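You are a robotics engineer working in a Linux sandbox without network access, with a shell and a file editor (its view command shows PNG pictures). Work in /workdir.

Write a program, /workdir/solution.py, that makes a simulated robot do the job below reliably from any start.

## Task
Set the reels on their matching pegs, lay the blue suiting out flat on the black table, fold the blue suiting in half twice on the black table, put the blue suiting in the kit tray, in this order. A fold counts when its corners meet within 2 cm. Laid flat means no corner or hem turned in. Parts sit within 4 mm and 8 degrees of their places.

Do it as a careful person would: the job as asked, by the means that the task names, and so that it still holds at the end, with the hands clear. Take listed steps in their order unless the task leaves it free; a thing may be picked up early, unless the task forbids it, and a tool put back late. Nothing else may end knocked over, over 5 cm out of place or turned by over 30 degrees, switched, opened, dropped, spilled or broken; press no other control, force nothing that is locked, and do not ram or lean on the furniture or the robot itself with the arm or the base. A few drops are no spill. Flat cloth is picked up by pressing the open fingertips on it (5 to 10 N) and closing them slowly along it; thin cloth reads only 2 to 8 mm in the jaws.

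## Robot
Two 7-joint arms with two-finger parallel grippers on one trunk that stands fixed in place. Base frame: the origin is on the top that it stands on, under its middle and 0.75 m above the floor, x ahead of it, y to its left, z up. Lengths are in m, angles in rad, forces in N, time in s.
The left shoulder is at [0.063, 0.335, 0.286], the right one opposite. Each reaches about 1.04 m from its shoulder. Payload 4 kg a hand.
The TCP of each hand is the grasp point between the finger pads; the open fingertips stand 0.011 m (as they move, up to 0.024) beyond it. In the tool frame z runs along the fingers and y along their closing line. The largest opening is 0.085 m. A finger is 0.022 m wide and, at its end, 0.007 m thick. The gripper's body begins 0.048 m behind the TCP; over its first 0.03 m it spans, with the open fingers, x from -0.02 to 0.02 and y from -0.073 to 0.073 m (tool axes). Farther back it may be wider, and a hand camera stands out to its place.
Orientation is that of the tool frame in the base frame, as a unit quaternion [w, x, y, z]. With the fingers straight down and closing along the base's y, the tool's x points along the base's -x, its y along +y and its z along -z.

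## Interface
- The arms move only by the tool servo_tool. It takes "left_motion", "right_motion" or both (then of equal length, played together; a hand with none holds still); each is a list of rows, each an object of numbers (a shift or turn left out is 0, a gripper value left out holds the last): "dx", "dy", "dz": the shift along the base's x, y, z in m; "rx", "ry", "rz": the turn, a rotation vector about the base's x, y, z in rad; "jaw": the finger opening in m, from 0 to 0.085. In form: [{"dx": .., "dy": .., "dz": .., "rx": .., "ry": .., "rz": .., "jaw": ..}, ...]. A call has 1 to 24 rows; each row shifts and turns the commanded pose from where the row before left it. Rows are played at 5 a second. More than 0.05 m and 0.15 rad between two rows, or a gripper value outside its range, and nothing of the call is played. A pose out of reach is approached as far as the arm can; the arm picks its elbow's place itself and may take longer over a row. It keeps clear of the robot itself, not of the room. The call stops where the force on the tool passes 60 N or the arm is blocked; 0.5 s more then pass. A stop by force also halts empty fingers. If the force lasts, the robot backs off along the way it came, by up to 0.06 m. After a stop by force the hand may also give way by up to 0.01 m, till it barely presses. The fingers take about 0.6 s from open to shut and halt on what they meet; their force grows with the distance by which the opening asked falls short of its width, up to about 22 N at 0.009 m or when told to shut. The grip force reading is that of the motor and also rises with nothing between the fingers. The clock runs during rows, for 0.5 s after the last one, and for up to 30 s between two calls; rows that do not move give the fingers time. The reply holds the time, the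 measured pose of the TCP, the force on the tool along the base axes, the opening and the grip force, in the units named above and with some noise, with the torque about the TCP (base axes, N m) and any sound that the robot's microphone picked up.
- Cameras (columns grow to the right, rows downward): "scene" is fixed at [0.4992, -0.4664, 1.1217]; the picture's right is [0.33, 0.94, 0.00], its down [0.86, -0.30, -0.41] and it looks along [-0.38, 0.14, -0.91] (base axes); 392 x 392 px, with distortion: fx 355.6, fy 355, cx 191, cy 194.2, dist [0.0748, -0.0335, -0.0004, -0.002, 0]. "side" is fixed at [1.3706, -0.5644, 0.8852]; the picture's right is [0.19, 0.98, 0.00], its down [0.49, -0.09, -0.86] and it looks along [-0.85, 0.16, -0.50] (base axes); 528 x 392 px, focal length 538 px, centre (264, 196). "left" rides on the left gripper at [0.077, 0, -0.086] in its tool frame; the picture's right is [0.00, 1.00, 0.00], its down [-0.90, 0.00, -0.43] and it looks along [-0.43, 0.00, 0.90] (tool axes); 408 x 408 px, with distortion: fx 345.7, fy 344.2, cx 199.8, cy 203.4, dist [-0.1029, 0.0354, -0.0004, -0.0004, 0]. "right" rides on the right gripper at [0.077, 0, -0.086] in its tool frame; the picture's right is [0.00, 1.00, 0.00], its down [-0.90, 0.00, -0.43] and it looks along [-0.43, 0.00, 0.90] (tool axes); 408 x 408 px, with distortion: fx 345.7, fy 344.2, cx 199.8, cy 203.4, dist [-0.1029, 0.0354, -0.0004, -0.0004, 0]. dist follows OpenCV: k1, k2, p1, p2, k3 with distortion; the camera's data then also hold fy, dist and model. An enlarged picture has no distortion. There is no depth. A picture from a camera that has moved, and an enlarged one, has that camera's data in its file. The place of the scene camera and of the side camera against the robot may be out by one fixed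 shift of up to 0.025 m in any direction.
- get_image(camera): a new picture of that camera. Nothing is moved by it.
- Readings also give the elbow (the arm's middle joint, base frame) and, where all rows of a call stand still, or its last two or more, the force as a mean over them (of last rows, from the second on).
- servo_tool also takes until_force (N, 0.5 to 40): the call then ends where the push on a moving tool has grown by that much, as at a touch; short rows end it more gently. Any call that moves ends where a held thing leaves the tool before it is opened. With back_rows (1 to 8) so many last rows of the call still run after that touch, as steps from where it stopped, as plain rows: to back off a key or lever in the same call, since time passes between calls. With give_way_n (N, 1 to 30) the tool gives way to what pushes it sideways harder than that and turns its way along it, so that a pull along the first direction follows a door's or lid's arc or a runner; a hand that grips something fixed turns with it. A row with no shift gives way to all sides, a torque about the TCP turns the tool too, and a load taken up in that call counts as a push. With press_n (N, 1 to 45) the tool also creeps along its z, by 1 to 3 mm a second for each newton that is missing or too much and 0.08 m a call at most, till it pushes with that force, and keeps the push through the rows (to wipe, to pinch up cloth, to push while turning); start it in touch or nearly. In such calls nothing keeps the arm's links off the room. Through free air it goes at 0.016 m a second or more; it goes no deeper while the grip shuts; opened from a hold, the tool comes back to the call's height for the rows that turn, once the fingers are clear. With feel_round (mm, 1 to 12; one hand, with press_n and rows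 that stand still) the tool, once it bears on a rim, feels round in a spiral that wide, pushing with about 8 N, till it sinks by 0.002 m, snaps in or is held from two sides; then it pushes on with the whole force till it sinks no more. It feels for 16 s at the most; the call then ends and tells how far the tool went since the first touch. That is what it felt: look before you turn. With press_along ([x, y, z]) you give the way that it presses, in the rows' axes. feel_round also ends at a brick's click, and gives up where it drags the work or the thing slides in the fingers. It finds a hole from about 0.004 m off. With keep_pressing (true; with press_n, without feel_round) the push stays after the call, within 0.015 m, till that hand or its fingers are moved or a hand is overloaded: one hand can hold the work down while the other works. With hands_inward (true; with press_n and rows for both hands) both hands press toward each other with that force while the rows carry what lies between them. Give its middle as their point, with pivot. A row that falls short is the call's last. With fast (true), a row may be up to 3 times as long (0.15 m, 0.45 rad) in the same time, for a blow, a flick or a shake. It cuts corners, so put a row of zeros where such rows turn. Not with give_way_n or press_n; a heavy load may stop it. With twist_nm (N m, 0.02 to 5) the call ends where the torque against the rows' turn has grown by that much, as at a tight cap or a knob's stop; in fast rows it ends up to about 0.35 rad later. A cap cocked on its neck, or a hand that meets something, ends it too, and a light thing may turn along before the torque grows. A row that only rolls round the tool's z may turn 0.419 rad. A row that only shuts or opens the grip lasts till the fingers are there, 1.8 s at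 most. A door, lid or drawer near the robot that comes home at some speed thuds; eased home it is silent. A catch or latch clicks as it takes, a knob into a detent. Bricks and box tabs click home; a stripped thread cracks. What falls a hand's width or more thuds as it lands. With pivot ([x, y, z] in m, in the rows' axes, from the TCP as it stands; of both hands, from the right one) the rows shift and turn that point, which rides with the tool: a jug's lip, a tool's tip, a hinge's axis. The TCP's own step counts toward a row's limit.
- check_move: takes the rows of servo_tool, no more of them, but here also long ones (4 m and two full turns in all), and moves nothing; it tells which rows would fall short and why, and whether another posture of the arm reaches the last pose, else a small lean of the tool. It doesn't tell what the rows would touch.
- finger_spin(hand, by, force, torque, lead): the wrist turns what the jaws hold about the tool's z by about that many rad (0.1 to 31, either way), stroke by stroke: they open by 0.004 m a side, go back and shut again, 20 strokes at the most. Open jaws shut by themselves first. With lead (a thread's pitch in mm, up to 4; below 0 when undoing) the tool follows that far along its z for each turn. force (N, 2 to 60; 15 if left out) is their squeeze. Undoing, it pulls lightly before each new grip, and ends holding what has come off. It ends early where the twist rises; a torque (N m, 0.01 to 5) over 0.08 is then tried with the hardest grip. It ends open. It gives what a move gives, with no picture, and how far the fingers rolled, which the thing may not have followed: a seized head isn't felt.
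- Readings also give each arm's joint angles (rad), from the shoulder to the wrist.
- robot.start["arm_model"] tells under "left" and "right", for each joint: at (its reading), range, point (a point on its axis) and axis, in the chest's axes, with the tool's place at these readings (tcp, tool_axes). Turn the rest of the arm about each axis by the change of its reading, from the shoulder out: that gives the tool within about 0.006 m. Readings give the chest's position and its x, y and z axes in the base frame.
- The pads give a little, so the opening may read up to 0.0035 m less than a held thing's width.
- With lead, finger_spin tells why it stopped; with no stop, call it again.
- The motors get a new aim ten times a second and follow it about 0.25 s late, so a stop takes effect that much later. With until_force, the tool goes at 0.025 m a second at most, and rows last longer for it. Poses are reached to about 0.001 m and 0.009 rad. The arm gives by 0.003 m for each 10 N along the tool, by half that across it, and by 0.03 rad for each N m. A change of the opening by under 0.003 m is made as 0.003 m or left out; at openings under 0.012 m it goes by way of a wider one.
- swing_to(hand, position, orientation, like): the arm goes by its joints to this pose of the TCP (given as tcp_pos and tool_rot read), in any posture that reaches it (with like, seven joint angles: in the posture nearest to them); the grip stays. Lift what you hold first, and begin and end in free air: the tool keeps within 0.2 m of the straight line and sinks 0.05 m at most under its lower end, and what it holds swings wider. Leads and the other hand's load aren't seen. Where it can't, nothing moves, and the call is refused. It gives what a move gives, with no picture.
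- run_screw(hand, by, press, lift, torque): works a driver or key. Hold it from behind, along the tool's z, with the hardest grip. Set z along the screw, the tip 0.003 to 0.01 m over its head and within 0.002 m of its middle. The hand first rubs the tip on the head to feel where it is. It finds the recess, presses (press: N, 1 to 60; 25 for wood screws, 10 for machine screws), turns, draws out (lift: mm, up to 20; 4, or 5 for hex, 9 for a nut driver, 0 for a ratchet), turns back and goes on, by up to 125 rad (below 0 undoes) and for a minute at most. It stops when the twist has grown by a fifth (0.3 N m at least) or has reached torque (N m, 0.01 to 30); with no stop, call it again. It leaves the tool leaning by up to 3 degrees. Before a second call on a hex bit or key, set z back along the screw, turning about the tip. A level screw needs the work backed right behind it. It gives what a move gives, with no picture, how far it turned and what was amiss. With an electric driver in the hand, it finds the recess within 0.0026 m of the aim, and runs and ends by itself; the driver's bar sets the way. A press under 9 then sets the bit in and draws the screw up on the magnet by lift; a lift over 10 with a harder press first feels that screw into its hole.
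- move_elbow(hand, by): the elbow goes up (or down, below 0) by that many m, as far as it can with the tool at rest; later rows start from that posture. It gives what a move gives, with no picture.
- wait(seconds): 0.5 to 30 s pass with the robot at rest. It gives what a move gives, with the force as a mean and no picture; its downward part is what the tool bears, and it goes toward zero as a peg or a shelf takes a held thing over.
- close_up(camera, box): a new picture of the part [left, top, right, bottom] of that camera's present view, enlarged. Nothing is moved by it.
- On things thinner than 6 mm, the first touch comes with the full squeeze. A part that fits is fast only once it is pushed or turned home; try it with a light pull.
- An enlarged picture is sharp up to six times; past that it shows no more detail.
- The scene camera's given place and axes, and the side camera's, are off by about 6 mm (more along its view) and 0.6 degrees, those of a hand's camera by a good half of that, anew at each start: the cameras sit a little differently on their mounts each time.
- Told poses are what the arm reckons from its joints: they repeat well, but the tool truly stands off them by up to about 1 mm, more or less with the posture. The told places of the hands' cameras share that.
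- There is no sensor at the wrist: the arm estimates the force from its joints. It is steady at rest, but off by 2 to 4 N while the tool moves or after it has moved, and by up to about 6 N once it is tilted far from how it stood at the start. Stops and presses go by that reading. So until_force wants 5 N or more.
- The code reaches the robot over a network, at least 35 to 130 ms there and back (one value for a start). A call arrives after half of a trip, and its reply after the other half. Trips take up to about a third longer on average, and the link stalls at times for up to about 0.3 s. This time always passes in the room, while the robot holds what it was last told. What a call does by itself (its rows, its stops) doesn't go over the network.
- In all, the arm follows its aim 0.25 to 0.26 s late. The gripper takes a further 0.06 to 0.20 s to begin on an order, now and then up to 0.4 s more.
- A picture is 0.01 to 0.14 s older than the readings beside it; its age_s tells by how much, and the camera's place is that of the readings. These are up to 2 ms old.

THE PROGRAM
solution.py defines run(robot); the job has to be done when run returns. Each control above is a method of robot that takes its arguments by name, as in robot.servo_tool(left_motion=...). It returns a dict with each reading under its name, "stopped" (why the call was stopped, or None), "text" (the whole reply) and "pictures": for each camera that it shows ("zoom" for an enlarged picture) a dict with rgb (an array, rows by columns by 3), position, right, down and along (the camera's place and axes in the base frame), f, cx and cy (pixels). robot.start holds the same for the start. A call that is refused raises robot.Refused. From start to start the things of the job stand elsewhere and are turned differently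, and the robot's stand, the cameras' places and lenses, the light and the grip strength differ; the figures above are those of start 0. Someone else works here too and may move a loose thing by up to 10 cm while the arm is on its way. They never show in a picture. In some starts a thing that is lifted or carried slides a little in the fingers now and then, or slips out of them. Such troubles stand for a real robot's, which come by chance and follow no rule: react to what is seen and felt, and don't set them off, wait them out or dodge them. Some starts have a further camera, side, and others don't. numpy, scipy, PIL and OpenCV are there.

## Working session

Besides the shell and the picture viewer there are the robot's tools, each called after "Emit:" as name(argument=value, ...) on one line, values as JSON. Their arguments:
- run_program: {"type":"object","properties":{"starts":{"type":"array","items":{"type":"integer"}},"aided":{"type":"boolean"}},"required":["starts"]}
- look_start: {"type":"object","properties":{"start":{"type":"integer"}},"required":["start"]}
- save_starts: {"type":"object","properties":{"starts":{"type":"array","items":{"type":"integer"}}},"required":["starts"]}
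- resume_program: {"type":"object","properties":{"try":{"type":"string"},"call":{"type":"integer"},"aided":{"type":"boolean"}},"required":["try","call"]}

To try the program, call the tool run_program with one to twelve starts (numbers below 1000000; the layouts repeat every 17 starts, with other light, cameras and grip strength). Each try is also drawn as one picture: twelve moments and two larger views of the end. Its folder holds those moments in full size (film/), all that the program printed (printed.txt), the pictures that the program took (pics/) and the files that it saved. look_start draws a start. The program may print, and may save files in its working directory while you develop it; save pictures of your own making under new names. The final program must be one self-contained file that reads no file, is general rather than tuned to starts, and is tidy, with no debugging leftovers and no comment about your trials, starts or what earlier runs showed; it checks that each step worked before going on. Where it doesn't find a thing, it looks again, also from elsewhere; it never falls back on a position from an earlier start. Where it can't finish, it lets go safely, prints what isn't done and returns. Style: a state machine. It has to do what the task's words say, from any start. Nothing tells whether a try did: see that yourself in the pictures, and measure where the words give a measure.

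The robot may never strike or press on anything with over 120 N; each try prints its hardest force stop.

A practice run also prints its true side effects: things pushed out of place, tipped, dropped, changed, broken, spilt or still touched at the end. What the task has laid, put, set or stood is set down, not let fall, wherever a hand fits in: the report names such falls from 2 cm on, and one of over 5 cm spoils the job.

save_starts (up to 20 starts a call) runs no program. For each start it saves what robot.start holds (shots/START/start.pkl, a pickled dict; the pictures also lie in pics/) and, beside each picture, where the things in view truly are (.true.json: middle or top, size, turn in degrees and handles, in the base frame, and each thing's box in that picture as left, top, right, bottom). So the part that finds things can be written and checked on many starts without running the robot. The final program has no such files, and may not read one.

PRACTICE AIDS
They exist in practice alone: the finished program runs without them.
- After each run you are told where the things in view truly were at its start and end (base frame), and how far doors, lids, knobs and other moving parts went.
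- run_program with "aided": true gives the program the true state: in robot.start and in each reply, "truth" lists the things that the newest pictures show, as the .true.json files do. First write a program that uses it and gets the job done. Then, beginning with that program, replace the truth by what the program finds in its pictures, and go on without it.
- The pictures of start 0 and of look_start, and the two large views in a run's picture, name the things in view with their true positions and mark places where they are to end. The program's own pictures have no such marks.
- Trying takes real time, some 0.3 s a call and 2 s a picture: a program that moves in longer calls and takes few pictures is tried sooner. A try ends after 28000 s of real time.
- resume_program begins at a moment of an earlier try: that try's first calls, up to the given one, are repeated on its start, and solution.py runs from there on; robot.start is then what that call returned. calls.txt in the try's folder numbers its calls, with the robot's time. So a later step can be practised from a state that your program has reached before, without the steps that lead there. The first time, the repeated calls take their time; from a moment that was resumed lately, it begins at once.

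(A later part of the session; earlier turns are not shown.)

```bash
cd /workdir && sed -n 940,1340p solution.py
```

```text
            aim = (aim + disc) / 2 + across * (((disc - aim) / 2 - seen[0] + top[:2]) @ across)
        rig.trim("left", with_foot_at(aim, height, at))
        seat = with_foot_at(aim, TRAY_FLOOR + 0.001, at)
        rig.move({"left": [seat]}, step=0.01, until_force=6)
        if rig.pose("left")[2] - seat[2] > 0.015:
            rig.shift(["left"], [0, 0, 0.002])
            rig.play({"left": [{}]}, press_n=8, press_along=[0, 0, -1], feel_round=5)
            rig.move({"left": [np.r_[rig.pose("left")[:2], seat[2:]]]}, step=0.01, until_force=8)
        if rig.pose("left")[2] - seat[2] > 0.015:
            raise Trouble("the reel didn't go onto its peg")
        self.leave_reel()
        self.reels[k] = way[-1]
        return self.take_reel if self.loose_reels() else self.survey_tray

    def leave_reel(self):
        self.rig.play({"left": [{"jaw": 0.044}, {"dz": 0.03}, {"dz": 0.04}]})
        self.held = None

    def put_reel_back(self):
        rig, grip = self.rig, self.held[1]
        self.history.append("put_reel_back")
        if rig.gap("left") > 0.028:
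            rig.travel({"left": grip + [0, 0, 0.035, 0, 0, 0]}, height=0.13, step=0.025, strict=False)
            rig.move({"left": [grip]}, step=0.01, until_force=6, strict=False)
        self.leave_reel()


# ---------------------------------------------------------------- laying the cloth flat

SIDE = 0.297  # of the square cloth
PINCH = 0.044  # the opening with which cloth is pinched up
LOOK_HEIGHT = 0.52
LOOKOUTS = [(0.18, -0.70), (0.05, -0.82), (0.24, -0.5), (0.24, -0.1), (0.24, 0.12), (-0.15, -0.7)]
LEFT_WAIT = pose((0.40, -0.27), 0.2, deg(85), deg(35))
LEFT_PARK = pose((0.36, 0.3), 0.24, deg(120))
TRAY_SIDE = -0.42  # left of this y, the arms work over the tray
LEFT_LINE = -0.485  # the y along which the left hand lays the cloth
REARWARD = np.array([-1.0, 0.0])


class Table:
    """The front edge and the right end of the table, as far as they have been seen."""

    def __init__(self):
        self.fronts, self.ends = [], []
        self.felt = None  # where a fingertip met the front edge
        self.sight_error = np.zeros(3)  # by how much pictures from above place that edge wrongly

    def note(self, view, covered):
        valid = ndimage.binary_erosion(view.seen if covered is None else view.seen & ~grown(covered, 4), iterations=3)
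        for found, edge in ((self.fronts, table_edge(view, valid, 0, 0.3, 0.46)), (self.ends, table_edge(view, valid, 1, -1.1, -0.82))):
            found += [] if edge is None else [edge]

    @property
    def edge(self):
        if not self.fronts:
            raise Trouble("the table's edge doesn't show")
        return self.felt or np.median(self.fronts)

    @property
    def front(self):
        """As far as the table is sure to reach."""
        return self.edge - 0.006

    def margin(self, points):
        """How far inside the edges points lie."""
        end = np.median(self.ends) + 0.006 if self.ends else -np.inf
        return np.minimum(self.front - points[..., 0], points[..., 1] - end)


def pinch_spot(cloth, table, tip, yaw):
    """The place nearest to a tip at which both open fingertips stand on the cloth, or None."""
    ticks = np.arange(-0.07, 0.071, 0.002)
    spots = tip + np.stack(np.meshgrid(ticks, ticks), -1).reshape(-1, 2)
    feet = spots + np.array([[(PINCH / 2 + 0.003) * a * left_of(heading(yaw)) + 0.013 * b * heading(yaw)] for a in (-1, 1) for b in (-1, 1)])
    off_cloth = np.maximum(0.005 - cloth.inset(feet), 0).mean(0)
    cost = np.linalg.norm(spots - tip, axis=1) + 6 * off_cloth + (table.margin(feet).min(0) < 0.006)
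    return spots[cost.argmin()] if cost.min() < 0.075 else None


def lead_spot(cloth, table, way):
    """Where two open fingers stand on the cloth, just inside the middle of the side that faces a way.
    On the left side, they keep ahead of the right arm's base."""
    middle = np.array([max(cloth.centre[0], 0.25), cloth.centre[1]]) if way[1] > 0.5 else cloth.centre
    ahead, aside = (ticks.ravel() for ticks in np.meshgrid(*[np.arange(-0.2, 0.2, 0.002)] * 2))
    spots = middle + np.outer(ahead, way) + np.outer(aside, left_of(way))
    inset = np.min([cloth.inset(spots + side * left_of(way)) for side in (-0.035, 0.035)], axis=0)
    unfit = (inset < 0.004) | (table.margin(spots) < 0.06)
    if unfit.all():
        raise Trouble("too little of the suiting lies on the table")
    return spots[np.argmin(2 * np.abs(aside) - ahead + 10 * np.maximum(0.023 - inset, 0) + 9 * unfit)]


class Pair:
    """Two tips of the outline by which the hands could spread the cloth, and how much they promise."""

    def __init__(self, cloth, table, i, j):
        self.tips = cloth.outline[[i, j]]
        self.span = np.linalg.norm(self.tips[0] - self.tips[1])
        self.yaw = bearing(self.tips[0] - self.tips[1])
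        arc = min(cloth.arc(i, j), cloth.arc(j, i), key=len)
        line = cloth.outline[arc]
        free = table.margin(line) > 0.004
        self.hem = max(np.maximum(way * cloth.hem[arc] * free, 0).mean() for way in (-1, 1))
        self.corners = cloth.corner[[i, j]] * (table.margin(self.tips) > -0.012)
        bulge = np.abs((line - self.tips[0]) @ left_of(heading(self.yaw))).max()
        hem_length = min(self.hem * len(arc) * SPACING, SIDE) * ramp(bulge, 0.09, 0.03)
        one_hem = cloth.hem[arc[:22]].sum() * cloth.hem[arc[-22:]].sum() > 0  # both ends lie the same way to the stripes
        neighbours = one_hem * ramp(self.corners.min(), 0.25, 0.6)
        self.cornered = neighbours > 0.4
        self.whole = neighbours > 0.7 and self.hem > 0.75 and abs(self.span - SIDE) < 0.03
        self.facing = unit(self.tips.mean(0) - cloth.centre)
        self.score = (hem_length + 0.05 * self.corners.sum() + 0.25 * neighbours + 0.1 * self.whole + 0.5 * min(self.span, SIDE)
                      - 0.5 * bulge - 4 * max(self.span - SIDE - 0.02, 0))


class FlatStates:
    """Both hands spread the cloth, again and again by the best pair of tips, till it lies flat."""

    def view_cloth(self, spot, size=0.52, yaw=0.0):
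        """The cloth as the right hand's camera sees it from over a spot, or None."""
        rig = self.rig
        eye = np.array([min(spot[0], 0.25), spot[1]])
        rig.station("right", rig.camera_pose(eye, LOOK_HEIGHT, yaw), 0.2, 0.085)
        picture = rig.close_up("right", [*spot, 0.0], size)
        view = TopView({**picture, "position": picture["position"] - self.table.sight_error}, spot, size + 0.06)
        mask = cloth_mask(view)
        self.table.note(view, mask)
        return None if mask is None else Cloth(view, mask)

    def stand_by(self, place):
        rig = self.rig
        if np.linalg.norm((rig.pose("left") - place)[:3]) > 0.01:
            rig.station("left", place, 0.15, PINCH)

    def see_cloth(self, size=0.5):
        """The whole cloth, looked for where it was last and then all over the table."""
        for spot in [self.cloth_at] + LOOKOUTS:
            for _ in range(3):
                if spot[1] > TRAY_SIDE:
                    self.stand_by(LEFT_PARK)
                elif self.rig.pose("right")[1] < TRAY_SIDE:
                    self.stand_by(LEFT_WAIT)
                cloth = self.view_cloth(spot, size, deg(130) if spot[1] > TRAY_SIDE else 0.0)
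                size = 0.56
                if cloth is None:
                    break
                self.cloth_at = spot = cloth.centre
                if not cloth.cut_off:
                    return cloth
        raise Trouble("the suiting doesn't show")

    def base_clearance(self, spot, yaw):
        """How far from the right arm's base a hand passes that leans from a spot toward yaw."""
        return (self.rig.base["right"] - spot) @ left_of(heading(yaw))

    def left_leans(self, spot, wanted):
        """(yaw, tilt), the best first, with which the left hand gets to a spot past the right arm's base.

        The less it leans, the better it pinches."""
        rig, leans = self.rig, []
        for tilt in np.radians([22, 30, 38, 46]):
            for yaw in np.radians(np.arange(50, 131, 8)):
                wrist = np.r_[spot, 0.03] - HAND_LENGTH * tool_axes(pose(spot, 0, yaw, tilt))[:, 2]
                if np.linalg.norm(wrist - rig.shoulder["left"]) < ARM_LENGTH - 0.005 and self.base_clearance(spot, yaw) > 0.112:
                    leans.append((yaw, tilt))
        return sorted(leans, key=lambda lean: abs(lean[0] - wanted) + 1.5 * lean[1])

    def holds_for(self, cloth, pair):
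        """{hand: pose} for pinching a pair of tips, or None if the hands don't get there."""
        right = pinch_spot(cloth, self.table, pair.tips[1], pair.yaw)
        near = pinch_spot(cloth, self.table, pair.tips[0], deg(90))
        if right is None or near is None or not deg(15) < pair.yaw < deg(165):
            return None
        right = self.rig.right_pose([right], pair.yaw)
        if self.rig.wrist_room([right[:2]], *right[3:5]) < WRIST_ROOM:
            return None
        for yaw, tilt in self.left_leans(near, pair.yaw)[:6]:
            left = pinch_spot(cloth, self.table, pair.tips[0], yaw)
            apart = 0.0 if left is None else np.linalg.norm(left - right[:2])
            if apart > 0.06:
                holds = {"left": pose(left, 0.025, yaw, tilt), "right": np.r_[right[:4], min(right[4], -deg(25) * ramp(apart, 0.13, 0.07)), 0]}
                if self.rig.reaches({h: [p + UP, p] for h, p in holds.items()}, PINCH):
                    return holds
        return None

    def last_handling(self):
        return next((state for state in reversed(self.history) if state in ("pull_open", "spread", "swivel")), None)

    def stalls(self):
        """For how many spreads the cloth hasn't come any further open."""
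        best = stalls = 0
        for share in self.shares.values():
            best, stalls = (share, 0) if share > best + 0.025 else (best, stalls + 1)
        return stalls

    def ranked_pairs(self, cloth):
        pairs = [Pair(cloth, self.table, i, j) for i in cloth.tips for j in cloth.tips if i != j]
        pairs = [p for p in pairs if p.span > (0.06 if p.cornered else 0.14)]
        stalls, fault = self.stalls(), min(rim_of(cloth.quad()), key=lambda point: cloth.inset([point])[0])
        lasting = cloth.area > 0.82 * SIDE ** 2 and (stalls > 2 or self.pair and self.pair.whole)
        for pair in pairs:
            if self.last_handling() == "swivel":
                pair.score, pair.whole = pair.score - 0.4 * pair.facing[0], pair.whole and self.pair.whole
            elif lasting and clearance(pair.tips, [fault]) < 0.05:  # a fault that hanging leaves has to be stretched out
                pair.score, pair.whole = pair.score + 0.5, False
            pair.score -= 0.1 * stalls * max(pair.facing[0], 0)  # the front hem is the one that was just held
        return sorted(pairs, key=lambda p: -p.score)

    def rear_hem(self, cloth):
        """Spread by its rear hem the cloth turns over, so what was tucked under comes to lie on top."""
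        corners = squared_up(cloth.quad())[[3, 0]]
        pair = Pair(cloth, self.table, *(np.linalg.norm(cloth.outline - corner, axis=1).argmin() for corner in corners))
        pair.span, pair.score = np.linalg.norm(corners[0] - corners[1]), 2.0
        pair.whole = pair.span > SIDE - 0.012
        return pair

    def worth_smoothing(self, cloth, dent):
        """A first stroke is always tried, and more of them as long as they help."""
        depth = -cloth.inset([dent])[0]
        before = [old for place, old in self.smoothed if np.linalg.norm(cloth.centre + place - dent) < 0.04]
        return self.last_handling() != "swivel" and depth < 0.05 and len(before) < 3 and depth < min(before, default=1.0) - 0.003

    def judge_spread(self):
        """Looks at the cloth and chooses what brings it nearer to lying flat."""
        self.fallback, self.done = self.judge_spread, 0
        self.cloth = cloth = self.see_cloth()
        share, on_bare_table = cloth.area / SIDE ** 2, cloth.centre[1] < TRAY_SIDE
        if share > 0.55 and cloth.outline[:, 0].min() > 0.045 and self.needs_drawing_in(cloth, -0.003):
            return self.draw_in
        self.shares.setdefault(self.lately("spread"), share)
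        corners = squared_up(cloth.quad())
        sides, outside = sides_of(corners), shape_faults(cloth, corners)[1]
        ease = 0.0005 * min(self.stalls(), 4)  # the pinches leave small creases, which spreading only moves about
        shunted = self.lately("move_aside", 2)  # that distorts the cloth a little
        square = share > 0.88 - 0.03 * shunted and sides.min() > 0.275 - 0.012 * shunted and sides.max() < 0.325 and outside < 0.014
        dents = cloth.dents(0.0105 + ease) if square else []
        flat = square and not dents and share > 0.94 and sides.min() > 0.281 and outside < 0.009 + ease
        if flat and self.table.margin(cloth.outline).min() > -0.006 and abs(bearing(corners[2] - corners[1]) - deg(90)) < deg(18):
            self.done = 1
            short = LEFT_LINE + 0.005 - corners[2, 1]
            if short < 0.015 * shunted:
                return self.gauge_camera
            if self.lately("move_aside", 6) < 3:
                return self.moving_aside(short + 0.02)
        self.dent = next((dent for dent in dents if self.worth_smoothing(cloth, dent)), None)
        if self.dent is not None:
            return self.smooth
        if not on_bare_table or self.last_handling() != "pull_open" and (share < 0.38 or self.stalls() > 5 or len(self.shares) > 10):
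            return self.pull_open
        return self.choose_pair([self.rear_hem(cloth)] * bool(dents) + self.ranked_pairs(cloth)[:20])

    def choose_pair(self, pairs):
        """Takes the best pair that the hands reach, unless a much better one can be brought within reach."""
        pairs = [pair for pair in pairs if pair.score > 0.03]
        slides = self.cloth.area > 0.55 * SIDE ** 2 and pairs
        can_swivel = slides and self.last_handling() == "spread" and pairs[0].score > 0.5
        if slides and self.lately("move_aside", 2) == 0:
            endwise, leftmost = abs(pairs[0].facing[0]) > 0.8, self.cloth.outline[:, 1].max()
            short = LEFT_LINE - (max(pairs[0].tips[:, 1].max(), leftmost - 0.04) if endwise else leftmost)
            if short > 0.025 and (endwise or not can_swivel):
                return self.moving_aside(short)
        for pair in pairs:
            if can_swivel and pair.score < pairs[0].score - 0.14:
                break
            self.pair, self.holds = pair, self.holds_for(self.cloth, pair)
            if self.holds:
                return self.spread
        if can_swivel:
            self.pair = pairs[0]
            return self.swivel
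        return self.pull_open

    def smooth(self):
        """One fingertip holds the cloth while the other strokes out over a corner or hem that is turned up.

        The hand has to stand upright for that, which it can't near its arm's base."""
        rig, cloth, dent = self.rig, self.cloth, self.dent
        depth = -cloth.inset([dent])[0]
        out = unit(dent - cloth.outline[np.linalg.norm(cloth.outline - dent, axis=1) < depth + 0.02].mean(0) + 0.01 * unit(dent - cloth.centre))
        stroke = np.clip(2 * depth + 0.008, depth + 0.028, 0.084)
        spot = dent - stroke * out
        room = min(rig.room_to_left(place, WRIST_ROOM) for place in (spot, (spot + dent) / 2))
        if room < 0 and self.lately("move_aside", 3) == 0:
            return self.moving_aside(room - 0.012)
        self.smoothed.append((dent - cloth.centre, depth))
        yaw = nearest_turn(bearing(out) + math.pi / 2, rig.easy_yaw("right", spot), math.pi)
        hold = pose(spot, 0, yaw, 0.0, deg(3) * np.sign(left_of(heading(yaw)) @ out))  # the stroking finger just clears the table
        rig.pin({"right": hold})
        jaws = np.linspace(0, stroke, math.ceil(stroke / 0.004) + 1)
        rows = [{**dict(zip(("dx", "dy"), (out * (b - a) / 2).tolist())), "dz": finger_reach(b) - finger_reach(a), "jaw": b} for a, b in zip(jaws.tolist(), jaws[1:].tolist())]
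        rig.play({"right": rows}, press_n=PIN_FORCE, press_along=[0, 0, -1])
        rig.rise(["right"], 0.08)
        return self.judge_spread

    def swivel(self):
        """Turns the cloth on the table till the chosen pair lies at the rear, where both hands reach it."""
        rig, centre = self.rig, self.cloth.centre
        turn = nearest_turn(math.pi - bearing(self.pair.facing), 0.0)
        self.cloth_at = np.array([self.table.edge - 0.18, LEFT_LINE - SIDE / 2])
        rig.pin({"right": pose(centre, 0, rig.easy_yaw("right", centre) - turn / 2)}, 0.085)
        rig.slide({"right": self.cloth_at - centre}, turn)
        rig.rise(["right"], 0.08)
        return self.judge_spread

    def lone_hold(self, cloth, way):
        """(pose, turn) with which the right hand takes the best tip in reach and makes it lead along a way."""
        rig = self.rig
        tips = sorted(cloth.tips, key=lambda i: -cloth.corner[i] - 3 * np.linalg.norm(cloth.outline[i] - cloth.centre))
        middle = cloth.view.points(np.unravel_index(cloth.depth.argmax(), cloth.depth.shape))
        for tip in [*cloth.outline[tips], middle, *cloth.outline[::20]]:
            near = cloth.outline[np.linalg.norm(cloth.outline - tip, axis=1) < 0.05]
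            outward = bearing(tip - near.mean(0)) if len(near) else bearing(way)
            turn = nearest_turn(bearing(way) - outward, 0.0)
            yaw = nearest_turn(outward + math.pi / 2, rig.easy_yaw("right", tip) - 0.35 * turn, math.pi)
            spot = pinch_spot(cloth, self.table, tip, yaw)
            if spot is not None and self.tray.room(spot) > 0.04:
                hold = pose(spot, 0.025, yaw)
                if rig.reaches({"right": rig.route("right", hold, 0.1)}, PINCH):
                    return hold, np.clip(yaw + turn, deg(-10), deg(250)) - yaw
        raise Trouble("no part of the suiting is in reach")

    def pull_open(self):
        """The right hand lifts the best corner and draws it to where the left hand can join in."""
        rig, cloth = self.rig, self.cloth
        self.fallback, self.done, self.shares, self.smoothed, self.pair = self.judge_spread, 0, {}, [], None
        start, end = np.array([0.06, -0.84]), np.array([self.table.front - 0.075, LEFT_LINE + 0.035])
        hold, turn = self.lone_hold(cloth, end - start)
        spot, yaw = hold[:2], hold[3]
        rig.pinch({"right": hold}, PINCH, self.tray.floor_at(spot))
        lift = [pose((spot + cloth.centre) / 2, 0.12, yaw)]
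        if cloth.centre[1] > TRAY_SIDE:
            lift = rig.route("right", pose((0.3, -0.56), 0.46, yaw + turn), 0.46)
        rig.move({"right": lift + [pose(start, 0.22, yaw + turn)]}, step=0.04, strict=False)
        rig.move({"right": [pose(start + 0.9 * (end - start), 0.05, yaw + turn), pose(end, 0.033, yaw + turn)]}, step=0.03, strict=False)
        rig.let_go(["right"], 0.012 * unit(end - start))
        self.cloth_at = end + 0.4 * (start - end)
        return self.judge_spread

    def spread(self):
        """Lifts the cloth by two tips, draws it taut and lays it toward the table's front edge.

        Held corners would curl under on the table, so they are let go just at the edge."""
        rig, pair, self.smoothed = self.rig, self.pair, []
        gaps = rig.pinch(self.holds, PINCH)
        span = np.linalg.norm(self.holds["left"][:2] - self.holds["right"][:2])
        whole = pair.whole and max(gaps) < 0.0028
        gathered = abs(math.sin(self.holds["left"][3] - pair.yaw))  # jaws that close askew also take up some of the span

        def way(*stations):
            return {"left": [pose((x, LEFT_LINE), z, np.interp(x, [0.13, 0.28], [deg(60), deg(88)]), deg(45)) for x, z in stations],
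                    "right": [pose((x, LEFT_LINE - span), z, deg(90)) for x, z in stations]}

        span = span + SIDE - 0.009 - pair.span - 0.012 * gathered if whole else max(span - 0.005 - 0.02 * gathered, 0.13)
        rig.move(way((0.2, 0.2), (0.17, 0.33)), step=0.035, strict=False)
        for _ in range(0 if whole else 3):
            taut = rig.shift(["right"], [0, -0.072, 0], rows=24, until_force=5)
            span = rig.pose("left")[1] - rig.pose("right")[1] - 0.008 * taut
            if taut or span > SIDE:
                break
        rig.move(way((0.13, 0.33), (0.13, 0.3)), step=0.02, strict=False)
        self.cloth_at = np.array([0.24, LEFT_LINE - span / 2])
        if not whole and self.cloth.area < 0.45 * SIDE ** 2:  # a heap could tumble over the edge
            rig.move(way((0.135, 0.235), (0.28, 0.09), (self.table.front - 0.04, 0.033)), step=0.02)
            rig.let_go(HANDS, (0.012, 0.0))
            return self.judge_spread
        reach = self.table.front + 0.018 + 0.03  # x + z stays the same, so the cloth is neither dragged nor pleated
        rig.move(way((0.13, 0.285), (0.145, reach - 0.145), (0.28, reach - 0.28), (reach - 0.03, 0.03)), step=0.02)
        rig.let_go(["right"], (0.0, 0.0))
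        return self.draw_back

    def draw_back(self):
        """The right hand pins the cloth before the left lets go, so it can't slide off, and draws it back."""
        rig = self.rig
        cloth = self.view_cloth(self.cloth_at)
        if cloth is None:
            raise Trouble("too little of the suiting lies on the table")
        rear = lead_spot(cloth, self.table, REARWARD)[0]
        corners = [i for i in cloth.tips if cloth.corner[i] > 0.5 and cloth.outline[i, 0] < rear + 0.02]
        if len(corners) == 2 and np.ptp(cloth.outline[corners, 1]) > SIDE - 0.02:
            by = np.array([self.table.front - 0.01 - SIDE, LEFT_LINE + 0.015]) - cloth.outline[corners].max(0)
        else:
            by = REARWARD * max(cloth.outline[:, 0].min() + SIDE + 0.012 * (cloth.area > 0.5 * SIDE ** 2) - self.table.front, 0.03)
        by = self.pin_lead(cloth, REARWARD, by)
        rig.shift(HANDS, [0.035, 0, 0], rows=3)
        rig.let_go(["left"], (0.0, 0.0))
        rig.slide({"right": by - [0.035, 0]})
        rig.rise(["right"], 0.08)
        self.cloth_at = cloth.centre + by
        return self.judge_spread

    def pin_lead(self, cloth, way, by):
        """Pins the side of the cloth that faces a way, to be drawn by a shift. Tells that shift, bent to pass the arm's base."""
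        spot = lead_spot(cloth, self.table, way)
        by = by + [0.0, min(self.rig.room_to_left(spot + by, 0.19), 0.0)]
        self.rig.pin({"right": self.rig.right_pose([spot, spot + by], nearest_turn(bearing(way), deg(45), math.pi))}, 0.07)
        return by

    def drag(self, by):
        by = self.pin_lead(self.cloth, unit(by), by)
        self.rig.slide({"right": by})
```

```bash
cd /workdir && sed -n 1340,1701p solution.py; grep -n "say(" src/80_fold.py src/85_stow.py
```

```text
        self.rig.slide({"right": by})
        self.rig.rise(["right"], 0.08)
        self.cloth_at = self.cloth.centre + by
        return self.fallback

    def needs_drawing_in(self, cloth, overhang):
        return cloth.outline[:, 0].max() > self.table.edge + overhang and self.lately("draw_in", 7) < 2

    def draw_in(self):
        """Draws cloth that stands over the table's edge back onto the table."""
        over = self.cloth.outline[:, 0].max() - self.table.edge
        return self.drag(REARWARD * (0.016 + over + 0.5 * max(over, 0)))  # what droops looks shorter than it is

    def moving_aside(self, leftward):
        self.leftward = leftward
        return self.move_aside

    def move_aside(self):
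        """Draws the cloth along the table's edge, to where a hand can work on it."""
        return self.drag(np.array([0.0, self.leftward]))


# ---------------------------------------------------------------- folding

FOLDED = 0.146  # what a side measures when it is folded in half
CORNER_GAP = 0.02  # the most by which the corners of a fold may miss each other
OVERHANG = 0.0215  # a hem is drawn this far over the table's edge, so that the jaws get it by its faces
PIN_LAG = {"left": 0.003, "right": 0.0}  # by how much the cloth falls behind a fingertip that draws it; a leaning one rolls
HEM_LINE = -0.42  # the y of the cloth's left side at that time
FROM_CORNER = 0.02
LEAD = 0.0065  # the first fold's upper layer is aimed this far to the right, as it needs more length round the second fold
INWARD = {"left": -1, "right": 1}  # along y, from each hand's corner
SLANT = {"left": (deg(64), deg(19)), "right": (deg(27), deg(18))}  # the wrist's bearing and rise from the hem
HEM_POSTURE = {"left": [0.85, 1.1, 0.0, 1.0, -1.5, 0.8, 1.1], "right": [-0.3, 0.9, 0.0, 1.4, 0.6, 1.5, -1.2]}

# Stations of a hand: how far out its lower pad is, how high, by how many degrees it is raised, and the opening.
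UNDER_HEM = [(0.032, 0.03, 20, 0.054), (0.03, -0.032, 0, 0.054), (0.004, -0.032, 0, 0.054)]
SCOOP = [(0.004, -0.022, 0, 0.046), (0.007, -0.016, 0, 0.04), (0.01, -0.011, 0, 0.034), (0.01, -0.007, 0, 0.029), (0.008, -0.004, 0, 0.024),
         (0.006, -0.002, 0, 0.019), (0.005, -0.001, 0, 0.013), (0.005, 0.0, 0, 0.007), *[(0.005, 0.0, 0, 0.0)] * 3]


def squared_up(corners):
    """A quad's corners, anticlockwise from the rear one on the right."""
    return np.roll(corners, -np.argmin(corners.sum(1)), axis=0)


def hem_pose(hand, tip, raised, jaw=0.0, turn=0.0):
    """The pose with one jaw over the other and the lower pad's inmost corner at tip. It is raised about the hem."""
    swing, rise = SLANT[hand]
    axes = Rotation.from_euler("yz", [-raised, turn]).as_matrix() @ tool_axes(pose((0, 0), 0, swing + math.pi / 2, 0, math.pi / 2 - rise))
    yaw, tilt, roll = Rotation.from_matrix(axes @ FINGERS_DOWN).as_euler("ZYX")
    return np.r_[tip + axes @ [0.011, jaw / 2, -finger_reach(jaw)], nearest_turn(yaw, deg(120)), tilt, roll]


class FoldStates:
    """A fold: both hands take the front hem, let the cloth hang, draw it back onto the table till only
    the other hem stands over the edge, look where that lies, and bring their own hem down on it."""

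    def follow(self, places, stations, step=0.025, turn=0.0):
        """Takes the hands through stations, which are reckoned from {hand: place}."""
        stations = [(*station, 0.0)[:4] for station in stations]
        ways = {h: [hem_pose(h, np.r_[xy + out * heading(turn), z], deg(raised), jaw, turn) for out, z, raised, jaw in stations] for h, xy in places.items()}
        self.rig.move(ways, step, jaw=[station[3] for station in stations])

    def gauge_camera(self):
        """A second look, from the far side, tells how the right camera sits on its hand."""
        rig = self.rig
        other = self.view_cloth(self.cloth_at, 0.46, deg(175))
        if other is None or np.linalg.norm(other.centre - self.cloth.centre) > 0.025:
            return self.judge_spread
        sightings = [[(c.view.picture, np.r_[corner, 0.0]) for corner in squared_up(c.sharp_corners())] for c in (self.cloth, other)]
        mount = fit_mount(list(zip(*sightings)))
        rig.mount["right"] = rig.mount["right"] + mount
        self.corners = np.mean([[on_level(remounted(p, mount), project(p, c), 0.0) for p, c in s] for s in sightings], axis=0)
        self.table.fronts = [self.table.edge]
        for cloth in (self.cloth, other):
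            view = TopView(remounted(cloth.view.picture, mount), cloth.centre, 0.52)
            self.table.note(view, cloth_mask(view))
        return self.push_out if self.table.felt else self.feel_edge

    def feel_edge(self):
        """The jaws will work within millimetres of the table's edge, so a fingertip checks where that is."""
        rig, seen, y = self.rig, self.table.edge, self.corners[:, 1].mean()
        start = pose((seen + FINGER_WIDTH / 2 + 0.011, y), 0.014, math.pi)
        rig.travel({"right": start + UP / 2}, jaw=0.0)
        touched = not rig.move({"right": [start]}, step=0.01, until_force=10) and rig.shift(["right"], [-0.022, 0, 0], rows=12, until_force=6)
        felt = rig.pose("right")[0] - FINGER_WIDTH / 2
        rig.shift(["right"], [0.008, 0, 0])
        rig.rise(["right"], 0.08)
        if touched and abs(felt - seen) < 0.008:
            self.table.felt, self.table.sight_error = felt, np.array([seen - felt, 0.0, 0.0])
            self.corners = self.corners + [felt - seen, 0.0]
        return self.push_out

    def push_out(self):
        """Both hands pin the front corners and draw them out over the table's edge."""
        rig, front = self.rig, dict(zip(HANDS, self.corners[[2, 1]]))
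        width, along = np.linalg.norm(front["left"] - front["right"]), unit(front["left"] - front["right"])
        self.hem = {"left": np.array([self.table.edge + OVERHANG, HEM_LINE]), "right": np.array([self.table.edge + OVERHANG, HEM_LINE - width])}
        spots = {h: front[h] + 0.02 * INWARD[h] * along + 0.045 * left_of(along) for h in HANDS}
        goals = {h: self.hem[h] + [PIN_LAG[h] - 0.045, 0.02 * INWARD[h]] for h in HANDS}
        leans = {"left": deg(31 + 7 * ramp(spots["left"][1], LEFT_LINE, LEFT_LINE - 0.02)), "right": deg(-10)}
        rig.pin({h: pose(spots[h], 0, bearing(along), leans[h]) for h in HANDS}, force=6.0)
        rig.slide({h: goals[h] - spots[h] for h in HANDS}, deg(90) - bearing(along), force=6.0)
        rig.rise(HANDS, 0.13)
        return self.take_hem

    def see_hem(self, out):
        """{hand: where it sees its corner} of a hem that lies about that far out over the table's edge."""
        self.follow(self.places, [(out - 0.044, 0.042, 42)], 0.02)
        corners = {h: hem_corner(self.rig.picture(h), [self.table.edge + out, self.hem[h][1]], -INWARD[h], max(out, 0)) for h in self.places}
        shifts = [corner - self.hem[h] for h, corner in corners.items() if corner is not None]
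        if not shifts:
            raise Trouble("no corner shows at the table's edge")
        return {h: self.hem[h] + shifts[0] if corner is None else corner for h, corner in corners.items()}

    def clamp_hem(self, inset):
        """Scoops up the overhanging hem and shuts the jaws on it, that far from its corners."""
        rig, edge = self.rig, self.table.edge
        self.places = {h: np.array([edge, corner[1] + INWARD[h] * FROM_CORNER]) for h, corner in self.hem.items()}
        for hand, place in self.places.items():
            rig.swing(hand, hem_pose(hand, np.r_[place, 0.12], deg(35)), HEM_POSTURE[hand])
        self.hem = self.see_hem(OVERHANG)
        if max(abs(corner[0] - edge - OVERHANG) for corner in self.hem.values()) > 0.011:
            raise Trouble("the hem doesn't stand over the edge as it should")
        self.places = {h: np.array([edge, corner[1] + INWARD[h] * inset]) for h, corner in self.hem.items()}
        self.follow(self.places, UNDER_HEM)
        self.follow(self.places, SCOOP)
        if min(map(rig.gap, self.hem)) < ONE_PLY:
            raise Trouble("the jaws missed the hem")

    def take_hem(self):
        self.clamp_hem(FROM_CORNER)
        return self.double_over

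    def double_over(self):
        rig, places = self.rig, self.places
        first = places["left"][1] - places["right"][1] > 0.2
        self.follow(places, [(0.008, 0.03, 12), (-0.04, 0.15, 28), (-0.03, 0.29, 28), (0.035, 0.29, 28)], 0.035)
        self.follow(places, [(0.035, 0.18, 28), (-0.055, 0.17, 28)])
        back, height = (-0.195, 0.149) if first else (-0.186, 0.144)
        level = {**places, "left": places["left"] + [0.003 * first, 0.0]}  # its steeper slant takes more of the hem
        for _ in range(3):
            self.follow(level, [(back, height, 28), (-0.142, 0.135, 28)], 0.018)
            below = self.see_hem(-0.012)
            self.follow(places, [(-0.12, 0.115, 28)])
            excess = max(corner[0] for corner in below.values()) - self.table.edge
            if excess < 0.003:
                break
            height += 0.6 * excess + 0.003
        asides = np.array([below[h][1] - self.hem[h][1] for h in HANDS])
        aside = 1.3 * asides.mean() - LEAD if first else asides[1] - 0.0015  # a strip's corners are all on its right
        slack = np.clip(0.002 + (asides[0] - asides[1]) / 4, 0.0, 0.005)  # of each half of the held hem
        bite = {h: np.clip(self.hem[h][0] - self.table.edge - 0.002, 0.01, 0.02) for h in HANDS}
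        twist = np.clip(aside + below["left"][0] - below["right"][0], -0.02, 0.025)
        creep = {"left": first * (0.35 * twist), "right": first * (0.006 - 0.22 * twist)}  # the lower layer swings a little as the upper one comes down
        above = {h: np.array([below[h][0] + creep[h] - bite[h], places[h][1] + aside - INWARD[h] * slack]) for h in HANDS}
        raised = 25 + 8 * ramp(self.table.edge - below["left"][0], 0.005, 0.025)  # keeps the knuckles off the table
        self.follow(above, [(-0.1, 0.115, 28), (-0.045, 0.062, 28), (-0.012, 0.028, raised), (0.0, 0.01, raised)], 0.014)
        self.fallback = self.judge_strip if first else self.judge_packet
        self.follow(above, [(0.0, 0.011, raised, 0.007), *[(0.0, 0.011, raised, 0.015)] * 2, (0.035, 0.016, raised, 0.015), (0.04, 0.06, raised, 0.015)], 0.012)
        self.cloth_at = np.mean(list(above.values()), axis=0) - [0.055, 0]
        return self.fallback

    def judge_strip(self):
        self.cloth = cloth = self.see_cloth(0.42)
        if self.needs_drawing_in(cloth, 0.01):
            return self.draw_in
        self.corners = corners = squared_up(cloth.sharp_corners())
        sides, faults = sides_of(corners), shape_faults(cloth, cloth.quad())
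        widths, lengths = np.sort(sides).reshape(2, 2)
        if np.abs(widths - FOLDED).max() > 0.011 or lengths.min() < 0.28 or max(faults[:2]) > 0.012:
            return self.pull_open
        along = corners[1] + corners[2] - corners[0] - corners[3]
        placed = sides[0] > sides[1] and abs(bearing(along)) < deg(12) and np.linalg.norm(corners.mean(0) - self.strip_place()) < 0.03
        if not placed:
            return self.turn_strip
        return self.push_out if max(self.gap_at(corners, 0), self.gap_at(corners, 1)) < CORNER_GAP else self.pull_open

    def gap_at(self, corners, k):
        """By how much the layers miss each other at corner k of the folded cloth."""
        picture = self.rig.close_up("right", [*corners[k], 0.002], 0.1)
        return corner_gap(picture, corners[k], [unit(corners[(k + side) % 4] - corners[k]) for side in (-1, 1)])

    def strip_place(self):
        return np.array([self.table.edge - 0.175, HEM_LINE - 0.105])

    def turn_strip(self):
        """Turns the strip's end to the table's edge. Pinned across the end that has the longer way, it doesn't buckle."""
        rig, corners = self.rig, self.corners
        along = nearest_turn(bearing(max(corners - np.roll(corners, 1, 0), key=np.linalg.norm)), deg(45), math.pi)
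        self.cloth_at = self.strip_place()
        for reach, tilt in ((0.128, deg(25)), (0.128, deg(33)), (0.09, deg(33)), (0.05, deg(33))):
            start, end = corners.mean(0) - reach * heading(along), self.cloth_at - reach * heading(0)
            if rig.wrist_room([start], along, tilt) > WRIST_ROOM:
                break
        rig.pin({"right": pose(start, 0, along, tilt)}, 0.085)
        rig.slide({"right": end - start}, -along)
        rig.rise(["right"], 0.08)
        return self.judge_strip

    def is_packet(self, cloth):
        corners = squared_up(cloth.quad())
        sides, faults = sides_of(corners), shape_faults(cloth, corners)
        margin = max(0.0025 - 0.001 * (self.lately("double_over") // 2 - 1), 0.0)  # for the way to the tray
        return np.abs(sides - FOLDED).max() < 0.013 and max(faults[:2]) < 0.012 and self.gap_at(corners, 1) < CORNER_GAP - margin

    def judge_packet(self):
        self.fallback = self.judge_packet
        self.cloth = cloth = self.see_cloth(0.3)
        if cloth.centre[1] > TRAY_SIDE:
            if not self.lies_in_tray(cloth):
                return self.pull_open
            self.done, self.after_reels = 3, self.finish
            return self.make_way
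        if self.needs_drawing_in(cloth, 0.0):
            return self.draw_in
        if not self.is_packet(cloth):
            return self.pull_open
        self.done, self.after_reels = 2, self.take_packet
        return self.survey_tray


# ---------------------------------------------------------------- into the tray

RIGHT_PARK = pose((0.3, -0.6), 0.25, deg(90))
PACKET_OVERHANG = 0.026  # more than for one layer, so that the jaws also get the shortest of the four
PACKET_HOLD = 0.068  # from the packet's open corner, along its hems


class StowStates:
    """The right hand takes the packet by its four hems and lays it in the tray."""

    def take_packet(self):
        rig, corners = self.rig, squared_up(self.cloth.quad())
        self.fallback = self.judge_packet
        self.stand_by(LEFT_PARK)
        along = unit(corners[2] - corners[1])
        spot = corners[1:3].mean(0) + 0.04 * left_of(along)
        self.hem = {"right": np.array([self.table.edge + PACKET_OVERHANG, spot[1] - FOLDED / 2])}
        rig.pin({"right": pose(spot, 0, nearest_turn(bearing(along) + math.pi / 2, math.pi, math.pi))}, 0.085)
        rig.slide({"right": [self.hem["right"][0] - 0.04 - spot[0], 0.0]}, deg(90) - bearing(along))
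        rig.rise(["right"], 0.13)
        self.clamp_hem(PACKET_HOLD)
        return self.lay_packet

    def lay_packet(self):
        rig, tray, place = self.rig, self.tray, self.places["right"]
        turn = nearest_turn(bearing(tray.out), 0.0, math.pi / 2)
        bed = {"right": tray.bed + (PACKET_HOLD - FOLDED / 2) * left_of(heading(turn)) - 0.005 * heading(turn)}
        self.follow(self.places, [(0.006, 0.035, 15), (-0.035, 0.1, 35), (-0.085, 0.15, 45), (-0.095, 0.22, 45)])
        self.cloth_at = tray.bed
        self.follow({"right": np.array([place[0], -0.3])}, [(-0.095, 0.22, 45)], 0.035)
        self.follow(bed, [(-0.05, 0.22, 45), (-0.082, 0.17, 45)], 0.03, turn)
        self.follow(bed, [(-0.082, 0.14, 45), (-0.05, 0.118, 45), (0.0, 0.078, 42), (0.04, 0.036, 35), (0.056, 0.017, 30)], 0.014, turn)
        self.follow(bed, [(0.056, 0.018, 30, 0.009), *[(0.056, 0.018, 30, 0.018)] * 2, (0.08, 0.03, 30, 0.018), (0.09, 0.09, 30, 0.018)], 0.012, turn)
        self.after_reels = self.judge_tray
        return self.make_way

    def make_way(self):
        self.rig.station("right", RIGHT_PARK, 0.25, 0.085)
        return self.survey_tray

    def lies_in_tray(self, cloth):
        """A pleat only shortens the packet. Corners that have come apart make it ragged or skewed."""
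        corners = cloth.quad()
        sides, faults = sides_of(corners), shape_faults(cloth, corners)
        folded = sides.min() > 0.105 and sides.max() < FOLDED + 0.02 and max(faults) < 0.01 + 0.003 * self.lately("lay_packet")
        return folded and self.tray.floor_at(cloth.centre) > 0 and self.tray.room(cloth.outline).min() > 0

    def judge_tray(self):
        """The pictures that found the reels on their pegs should also show the packet. Else it gets a closer look."""
        views = [TopView(picture, self.tray.bed, 0.3, TRAY_FLOOR) for picture in self.survey.pictures]
        good = sum(mask is not None and self.lies_in_tray(Cloth(view, mask)) for view, mask in zip(views, map(cloth_mask, views)))
        return self.finish if good > 1 else self.judge_packet

    def finish(self):
        self.done = 3
        self.rig.station("right", RIGHT_PARK, 0.25, 0.085)
        self.stand_by(LEFT_PARK)


# ---------------------------------------------------------------- the job

CLOTH_STEPS = ["lay the suiting flat", "fold it twice", "put it in the tray"]
MOST_VISITS = 100  # of any one state
MOST_TROUBLES = 12  # of any one kind
TIME_LIMIT = 3000.0


class Job(ReelStates, FlatStates, FoldStates, StowStates):
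    """Each state is a method that does one step, checks it and returns the next state."""

    def __init__(self, robot):
        self.rig, self.history, self.troubles = Rig(robot), [], Counter()
        self.reels_set, self.done = False, 0  # how many of the cloth's steps are done
        self.fallback = self.locate_tray  # where to go on from after trouble
        self.after_reels = self.judge_spread  # and from a look that finds the reels on their pegs
        self.tray = self.survey = self.discs = self.held = None
        self.reels, self.poor_surveys = {}, 0
        self.table, self.cloth_at = Table(), LOOKOUTS[0]
        self.cloth = self.dent = self.pair = self.holds = self.corners = self.hem = self.places = None
        self.leftward = 0.0
        self.shares = {}  # how far open the cloth lay after each spread since it was last pulled open
        self.smoothed = []  # (place on the cloth, depth) of the dents that were stroked since it was last laid

    def lately(self, state, steps=0):
        """How often a state came up in so many last steps, or at all."""
        return self.history[-steps:].count(state)

    def worth_going_on(self):
        return (max(Counter(self.history).values(), default=0) < MOST_VISITS and max(self.troubles.values(), default=0) < MOST_TROUBLES
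                and self.rig.now["time"] < TIME_LIMIT)

    def run(self):
        state = self.fallback
        while state is not None and self.worth_going_on():
            self.history.append(state.__name__)
            try:
                state = state()
            except (Trouble, ValueError, IndexError, cv2.error) as trouble:  # a useless picture can also break the arithmetic
                print(f"{state.__name__}: {trouble}")
                self.troubles[str(trouble)] += 1
                state = self.recover
        if state is not None:
            with suppress(Trouble):
                self.recover()
        left = ["set the reels on their pegs"] * (not self.reels_set) + CLOTH_STEPS[self.done:]
        print("not done: " + "; ".join(left) if left else "done")

    def recover(self):
        """Sets down what the hands hold and takes them clear."""
        rig = self.rig
        if self.held:
            self.put_reel_back()
        poses = {h: rig.pose(h) for h in HANDS}
        on_edge = [h for h, p in poses.items() if abs(p[5]) > deg(40)]  # one jaw over the other
        holding = [h for h in HANDS if ONE_PLY < rig.gap(h) < 0.012]
        if any(poses[h][2] > 0.06 or poses[h][0] > 0.34 and h not in on_edge for h in holding):
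            with suppress(Trouble):
                self.set_cloth_down(holding)
        rig.play({h: [{"jaw": max(min(rig.gap(h), 0.085), 0.016 if h in on_edge else 0.028)}] for h in HANDS})
        if on_edge:
            with suppress(Trouble):
                rig.shift(on_edge, [0.04, 0, 0.004], rows=3)
        rig.rise(HANDS, 0.1)
        return self.fallback

    def set_cloth_down(self, hands):
        """Carries hanging cloth back over the table and lays it there."""
        ways = {}
        for hand in hands:
            p = self.rig.pose(hand)
            y = min(p[1], {"left": -0.46, "right": -0.56}[hand])
            ways[hand] = [np.r_[place, p[3:]] for place in ((*p[:2], max(p[2], 0.28)), (0.28, y, 0.28), (0.17, y, 0.26), (0.3, y, 0.045))]
            self.cloth_at = np.array([0.22, y - 0.05])
        self.rig.move(ways, step=0.03, strict=False)


def run(robot):
    Job(robot).run()
src/80_fold.py:59:        truth('flat', self.corners); say('  edge', r3(self.table.fronts, 4), rig.now['time'])
src/80_fold.py:69:        say('  felt', touched, r3(felt, 4), 'seen', r3(seen, 4), rig.now['right_ft_force'], rig.now['time'])
src/80_fold.py:97:        say('  hem', {h: None if c is None else r3(c * 1000, 0) for h, c in corners.items()})
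src/80_fold.py:116:        truth('gripped'); say('  gaps', [rig.gap(h) for h in self.hem], [rig.now[h + '_ft_force'] for h in self.hem], rig.now['time'])
src/80_fold.py:151:        truth('laid'); say('  aside', r3(aside), rig.now['time'], [rig.now[h + '_ft_force'] for h in HANDS])
src/80_fold.py:165:        say('  strip', r3(sides), r3(faults), r3(cloth.area / SIDE ** 2))
src/80_fold.py:203:        say('  packet', r3(sides), r3(faults), r3(cloth.area / SIDE ** 2), 't', self.rig.now['time'])
src/85_stow.py:38:        truth('laid'); say('  force', rig.now['right_ft_force'])
src/85_stow.py:52:        truth('tray'); say('  in tray', r3(cloth.centre - self.tray.bed), r3(sides), r3(faults), r3(cloth.area / SIDE ** 2), 't', self.rig.now['time'])
```

```bash
cd /workdir && cp -r src src_bak_068 && grep -n "rig" src/80_fold.py | sed -n 1,80p | cut -c1-140; grep -n "rig" src/85_stow.py | cut -c1-140; awk 'length>150 {print FILENAME": "FNR": "length": "$0}' src/*.py | grep -v "say(" | cut -c1-260
```

```text
8:PIN_LAG = {"left": 0.003, "right": 0.0}  # by how much the cloth falls behind a fingertip that draws it; a leaning one rolls
11:LEAD = 0.0065  # the first fold's upper layer is aimed this far to the right, as it needs more length round the second fold
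12:INWARD = {"left": -1, "right": 1}  # along y, from each hand's corner
13:SLANT = {"left": (deg(64), deg(19)), "right": (deg(27), deg(18))}  # the wrist's bearing and rise from the hem
14:HEM_POSTURE = {"left": [0.85, 1.1, 0.0, 1.0, -1.5, 0.8, 1.1], "right": [-0.3, 0.9, 0.0, 1.4, 0.6, 1.5, -1.2]}
23:    """A quad's corners, anticlockwise from the rear one on the right."""
43:        self.rig.move(ways, step, jaw=[station[3] for station in stations])
46:        """A second look, from the far side, tells how the right camera sits on its hand."""
47:        rig = self.rig
53:        rig.mount["right"] = rig.mount["right"] + mount
59:        truth('flat', self.corners); say('  edge', r3(self.table.fronts, 4), rig.now['time'])
64:        rig, seen, y = self.rig, self.table.edge, self.corners[:, 1].mean()
66:        rig.travel({"right": start + UP / 2}, jaw=0.0)
67:        touched = not rig.move({"right": [start]}, step=0.01, until_force=10) and rig.shift(["right"], [-0.022, 0, 0], rows=12, until_for
68:        felt = rig.pose("right")[0] - FINGER_WIDTH / 2
69:        say('  felt', touched, r3(felt, 4), 'seen', r3(seen, 4), rig.now['right_ft_force'], rig.now['time'])
70:        rig.shift(["right"], [0.008, 0, 0])
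71:        rig.rise(["right"], 0.08)
79:        rig, front = self.rig, dict(zip(HANDS, self.corners[[2, 1]]))
80:        width, along = np.linalg.norm(front["left"] - front["right"]), unit(front["left"] - front["right"])
81:        self.hem = {"left": np.array([self.table.edge + OVERHANG, HEM_LINE]), "right": np.array([self.table.edge + OVERHANG, HEM_LINE - w
84:        leans = {"left": deg(31 + 7 * ramp(spots["left"][1], LEFT_LINE, LEFT_LINE - 0.02)), "right": deg(-10)}
85:        rig.pin({h: pose(spots[h], 0, bearing(along), leans[h]) for h in HANDS}, force=6.0)
86:        rig.slide({h: goals[h] - spots[h] for h in HANDS}, deg(90) - bearing(along), force=6.0)
87:        rig.rise(HANDS, 0.13)
94:        self.rig.tag = 'hem'
95:        corners = {h: hem_corner(self.rig.picture(h), [self.table.edge + out, self.hem[h][1]], -INWARD[h], max(out, 0)) for h in self.pla
96:        self.rig.tag = ''
105:        rig, edge = self.rig, self.table.edge
108:            rig.swing(hand, hem_pose(hand, np.r_[place, 0.12], deg(35)), HEM_POSTURE[hand])
116:        truth('gripped'); say('  gaps', [rig.gap(h) for h in self.hem], [rig.now[h + '_ft_force'] for h in self.hem], rig.now['time'])
117:        if min(map(rig.gap, self.hem)) < ONE_PLY:
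125:        rig, places = self.rig, self.places
126:        first = places["left"][1] - places["right"][1] > 0.2
143:        aside = 1.3 * asides.mean() - LEAD if first else asides[1] - 0.0015  # a strip's corners are all on its right
146:        twist = np.clip(aside + below["left"][0] - below["right"][0], -0.02, 0.025)
147:        creep = {"left": first * (0.35 * twist), "right": first * (0.006 - 0.22 * twist)}  # the lower layer swings a little as the uppe
151:        truth('laid'); say('  aside', r3(aside), rig.now['time'], [rig.now[h + '_ft_force'] for h in HANDS])
177:        self.rig.tag = 'corner'
178:        picture = self.rig.close_up("right", [*corners[k], 0.002], 0.1)
179:        self.rig.tag = ''
187:        rig, corners = self.rig, self.corners
192:            if rig.wrist_room([start], along, tilt) > WRIST_ROOM:
194:        rig.pin({"right": pose(start, 0, along, tilt)}, 0.085)
195:        rig.slide({"right": end - start}, -along)
196:        rig.rise(["right"], 0.08)
203:        say('  packet', r3(sides), r3(faults), r3(cloth.area / SIDE ** 2), 't', self.rig.now['time'])
11:    """The right hand takes the packet by its four hems and lays it in the tray."""
14:        rig, corners = self.rig, squared_up(self.cloth.quad())
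19:        self.hem = {"right": np.array([self.table.edge + PACKET_OVERHANG, spot[1] - FOLDED / 2])}
20:        rig.pin({"right": pose(spot, 0, nearest_turn(bearing(along) + math.pi / 2, math.pi, math.pi))}, 0.085)
21:        rig.slide({"right": [self.hem["right"][0] - 0.04 - spot[0], 0.0]}, deg(90) - bearing(along))
22:        rig.rise(["right"], 0.13)
28:        rig, tray, place = self.rig, self.tray, self.places["right"]
30:        bed = {"right": tray.bed + (PACKET_HOLD - FOLDED / 2) * left_of(heading(turn)) - 0.005 * heading(turn)}
34:        self.follow({"right": np.array([place[0], -0.3])}, [(-0.095, 0.22, 45)], 0.035)
38:        truth('laid'); say('  force', rig.now['right_ft_force'])
45:        self.rig.station("right", RIGHT_PARK, 0.25, 0.085)
52:        truth('tray'); say('  in tray', r3(cloth.centre - self.tray.bed), r3(sides), r3(faults), r3(cloth.area / SIDE ** 2), 't', self.ri
64:        self.rig.station("right", RIGHT_PARK, 0.25, 0.085)
src/30_rig.py: 218: 152:         rows = {h: [{"dx": d.real, "dy": d.imag, "rz": float(turn / n)} for d in (complex(*by) * arc / arc.sum()).tolist()] for h, by in shifts.items()}
src/60_reels.py: 81: 160:             if min(clearance([f, f], [o for o in others if np.linalg.norm(o - way[0]) > 0.02]) for f in fingers) > 0.024 and rig.reaches({"left": poses}, 0.05):
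src/70_flat.py: 272: 175:         rows = [{**dict(zip(("dx", "dy"), (out * (b - a) / 2).tolist())), "dz": finger_reach(b) - finger_reach(a), "jaw": b} for a, b in zip(jaws.tolist(), jaws[1:].tolist())]
src/80_fold.py: 42: 157:         ways = {h: [hem_pose(h, np.r_[xy + out * heading(turn), z], deg(raised), jaw, turn) for out, z, raised, jaw in stations] for h, xy in places.items()}
src/80_fold.py: 147: 152:         creep = {"left": first * (0.35 * twist), "right": first * (0.006 - 0.22 * twist)}  # the lower layer swings a little as the upper one comes down
src/80_fold.py: 153: 160:         self.follow(above, [(0.0, 0.011, raised, 0.007), *[(0.0, 0.011, raised, 0.015)] * 2, (0.035, 0.016, raised, 0.015), (0.04, 0.06, raised, 0.015)], 0.012)
```

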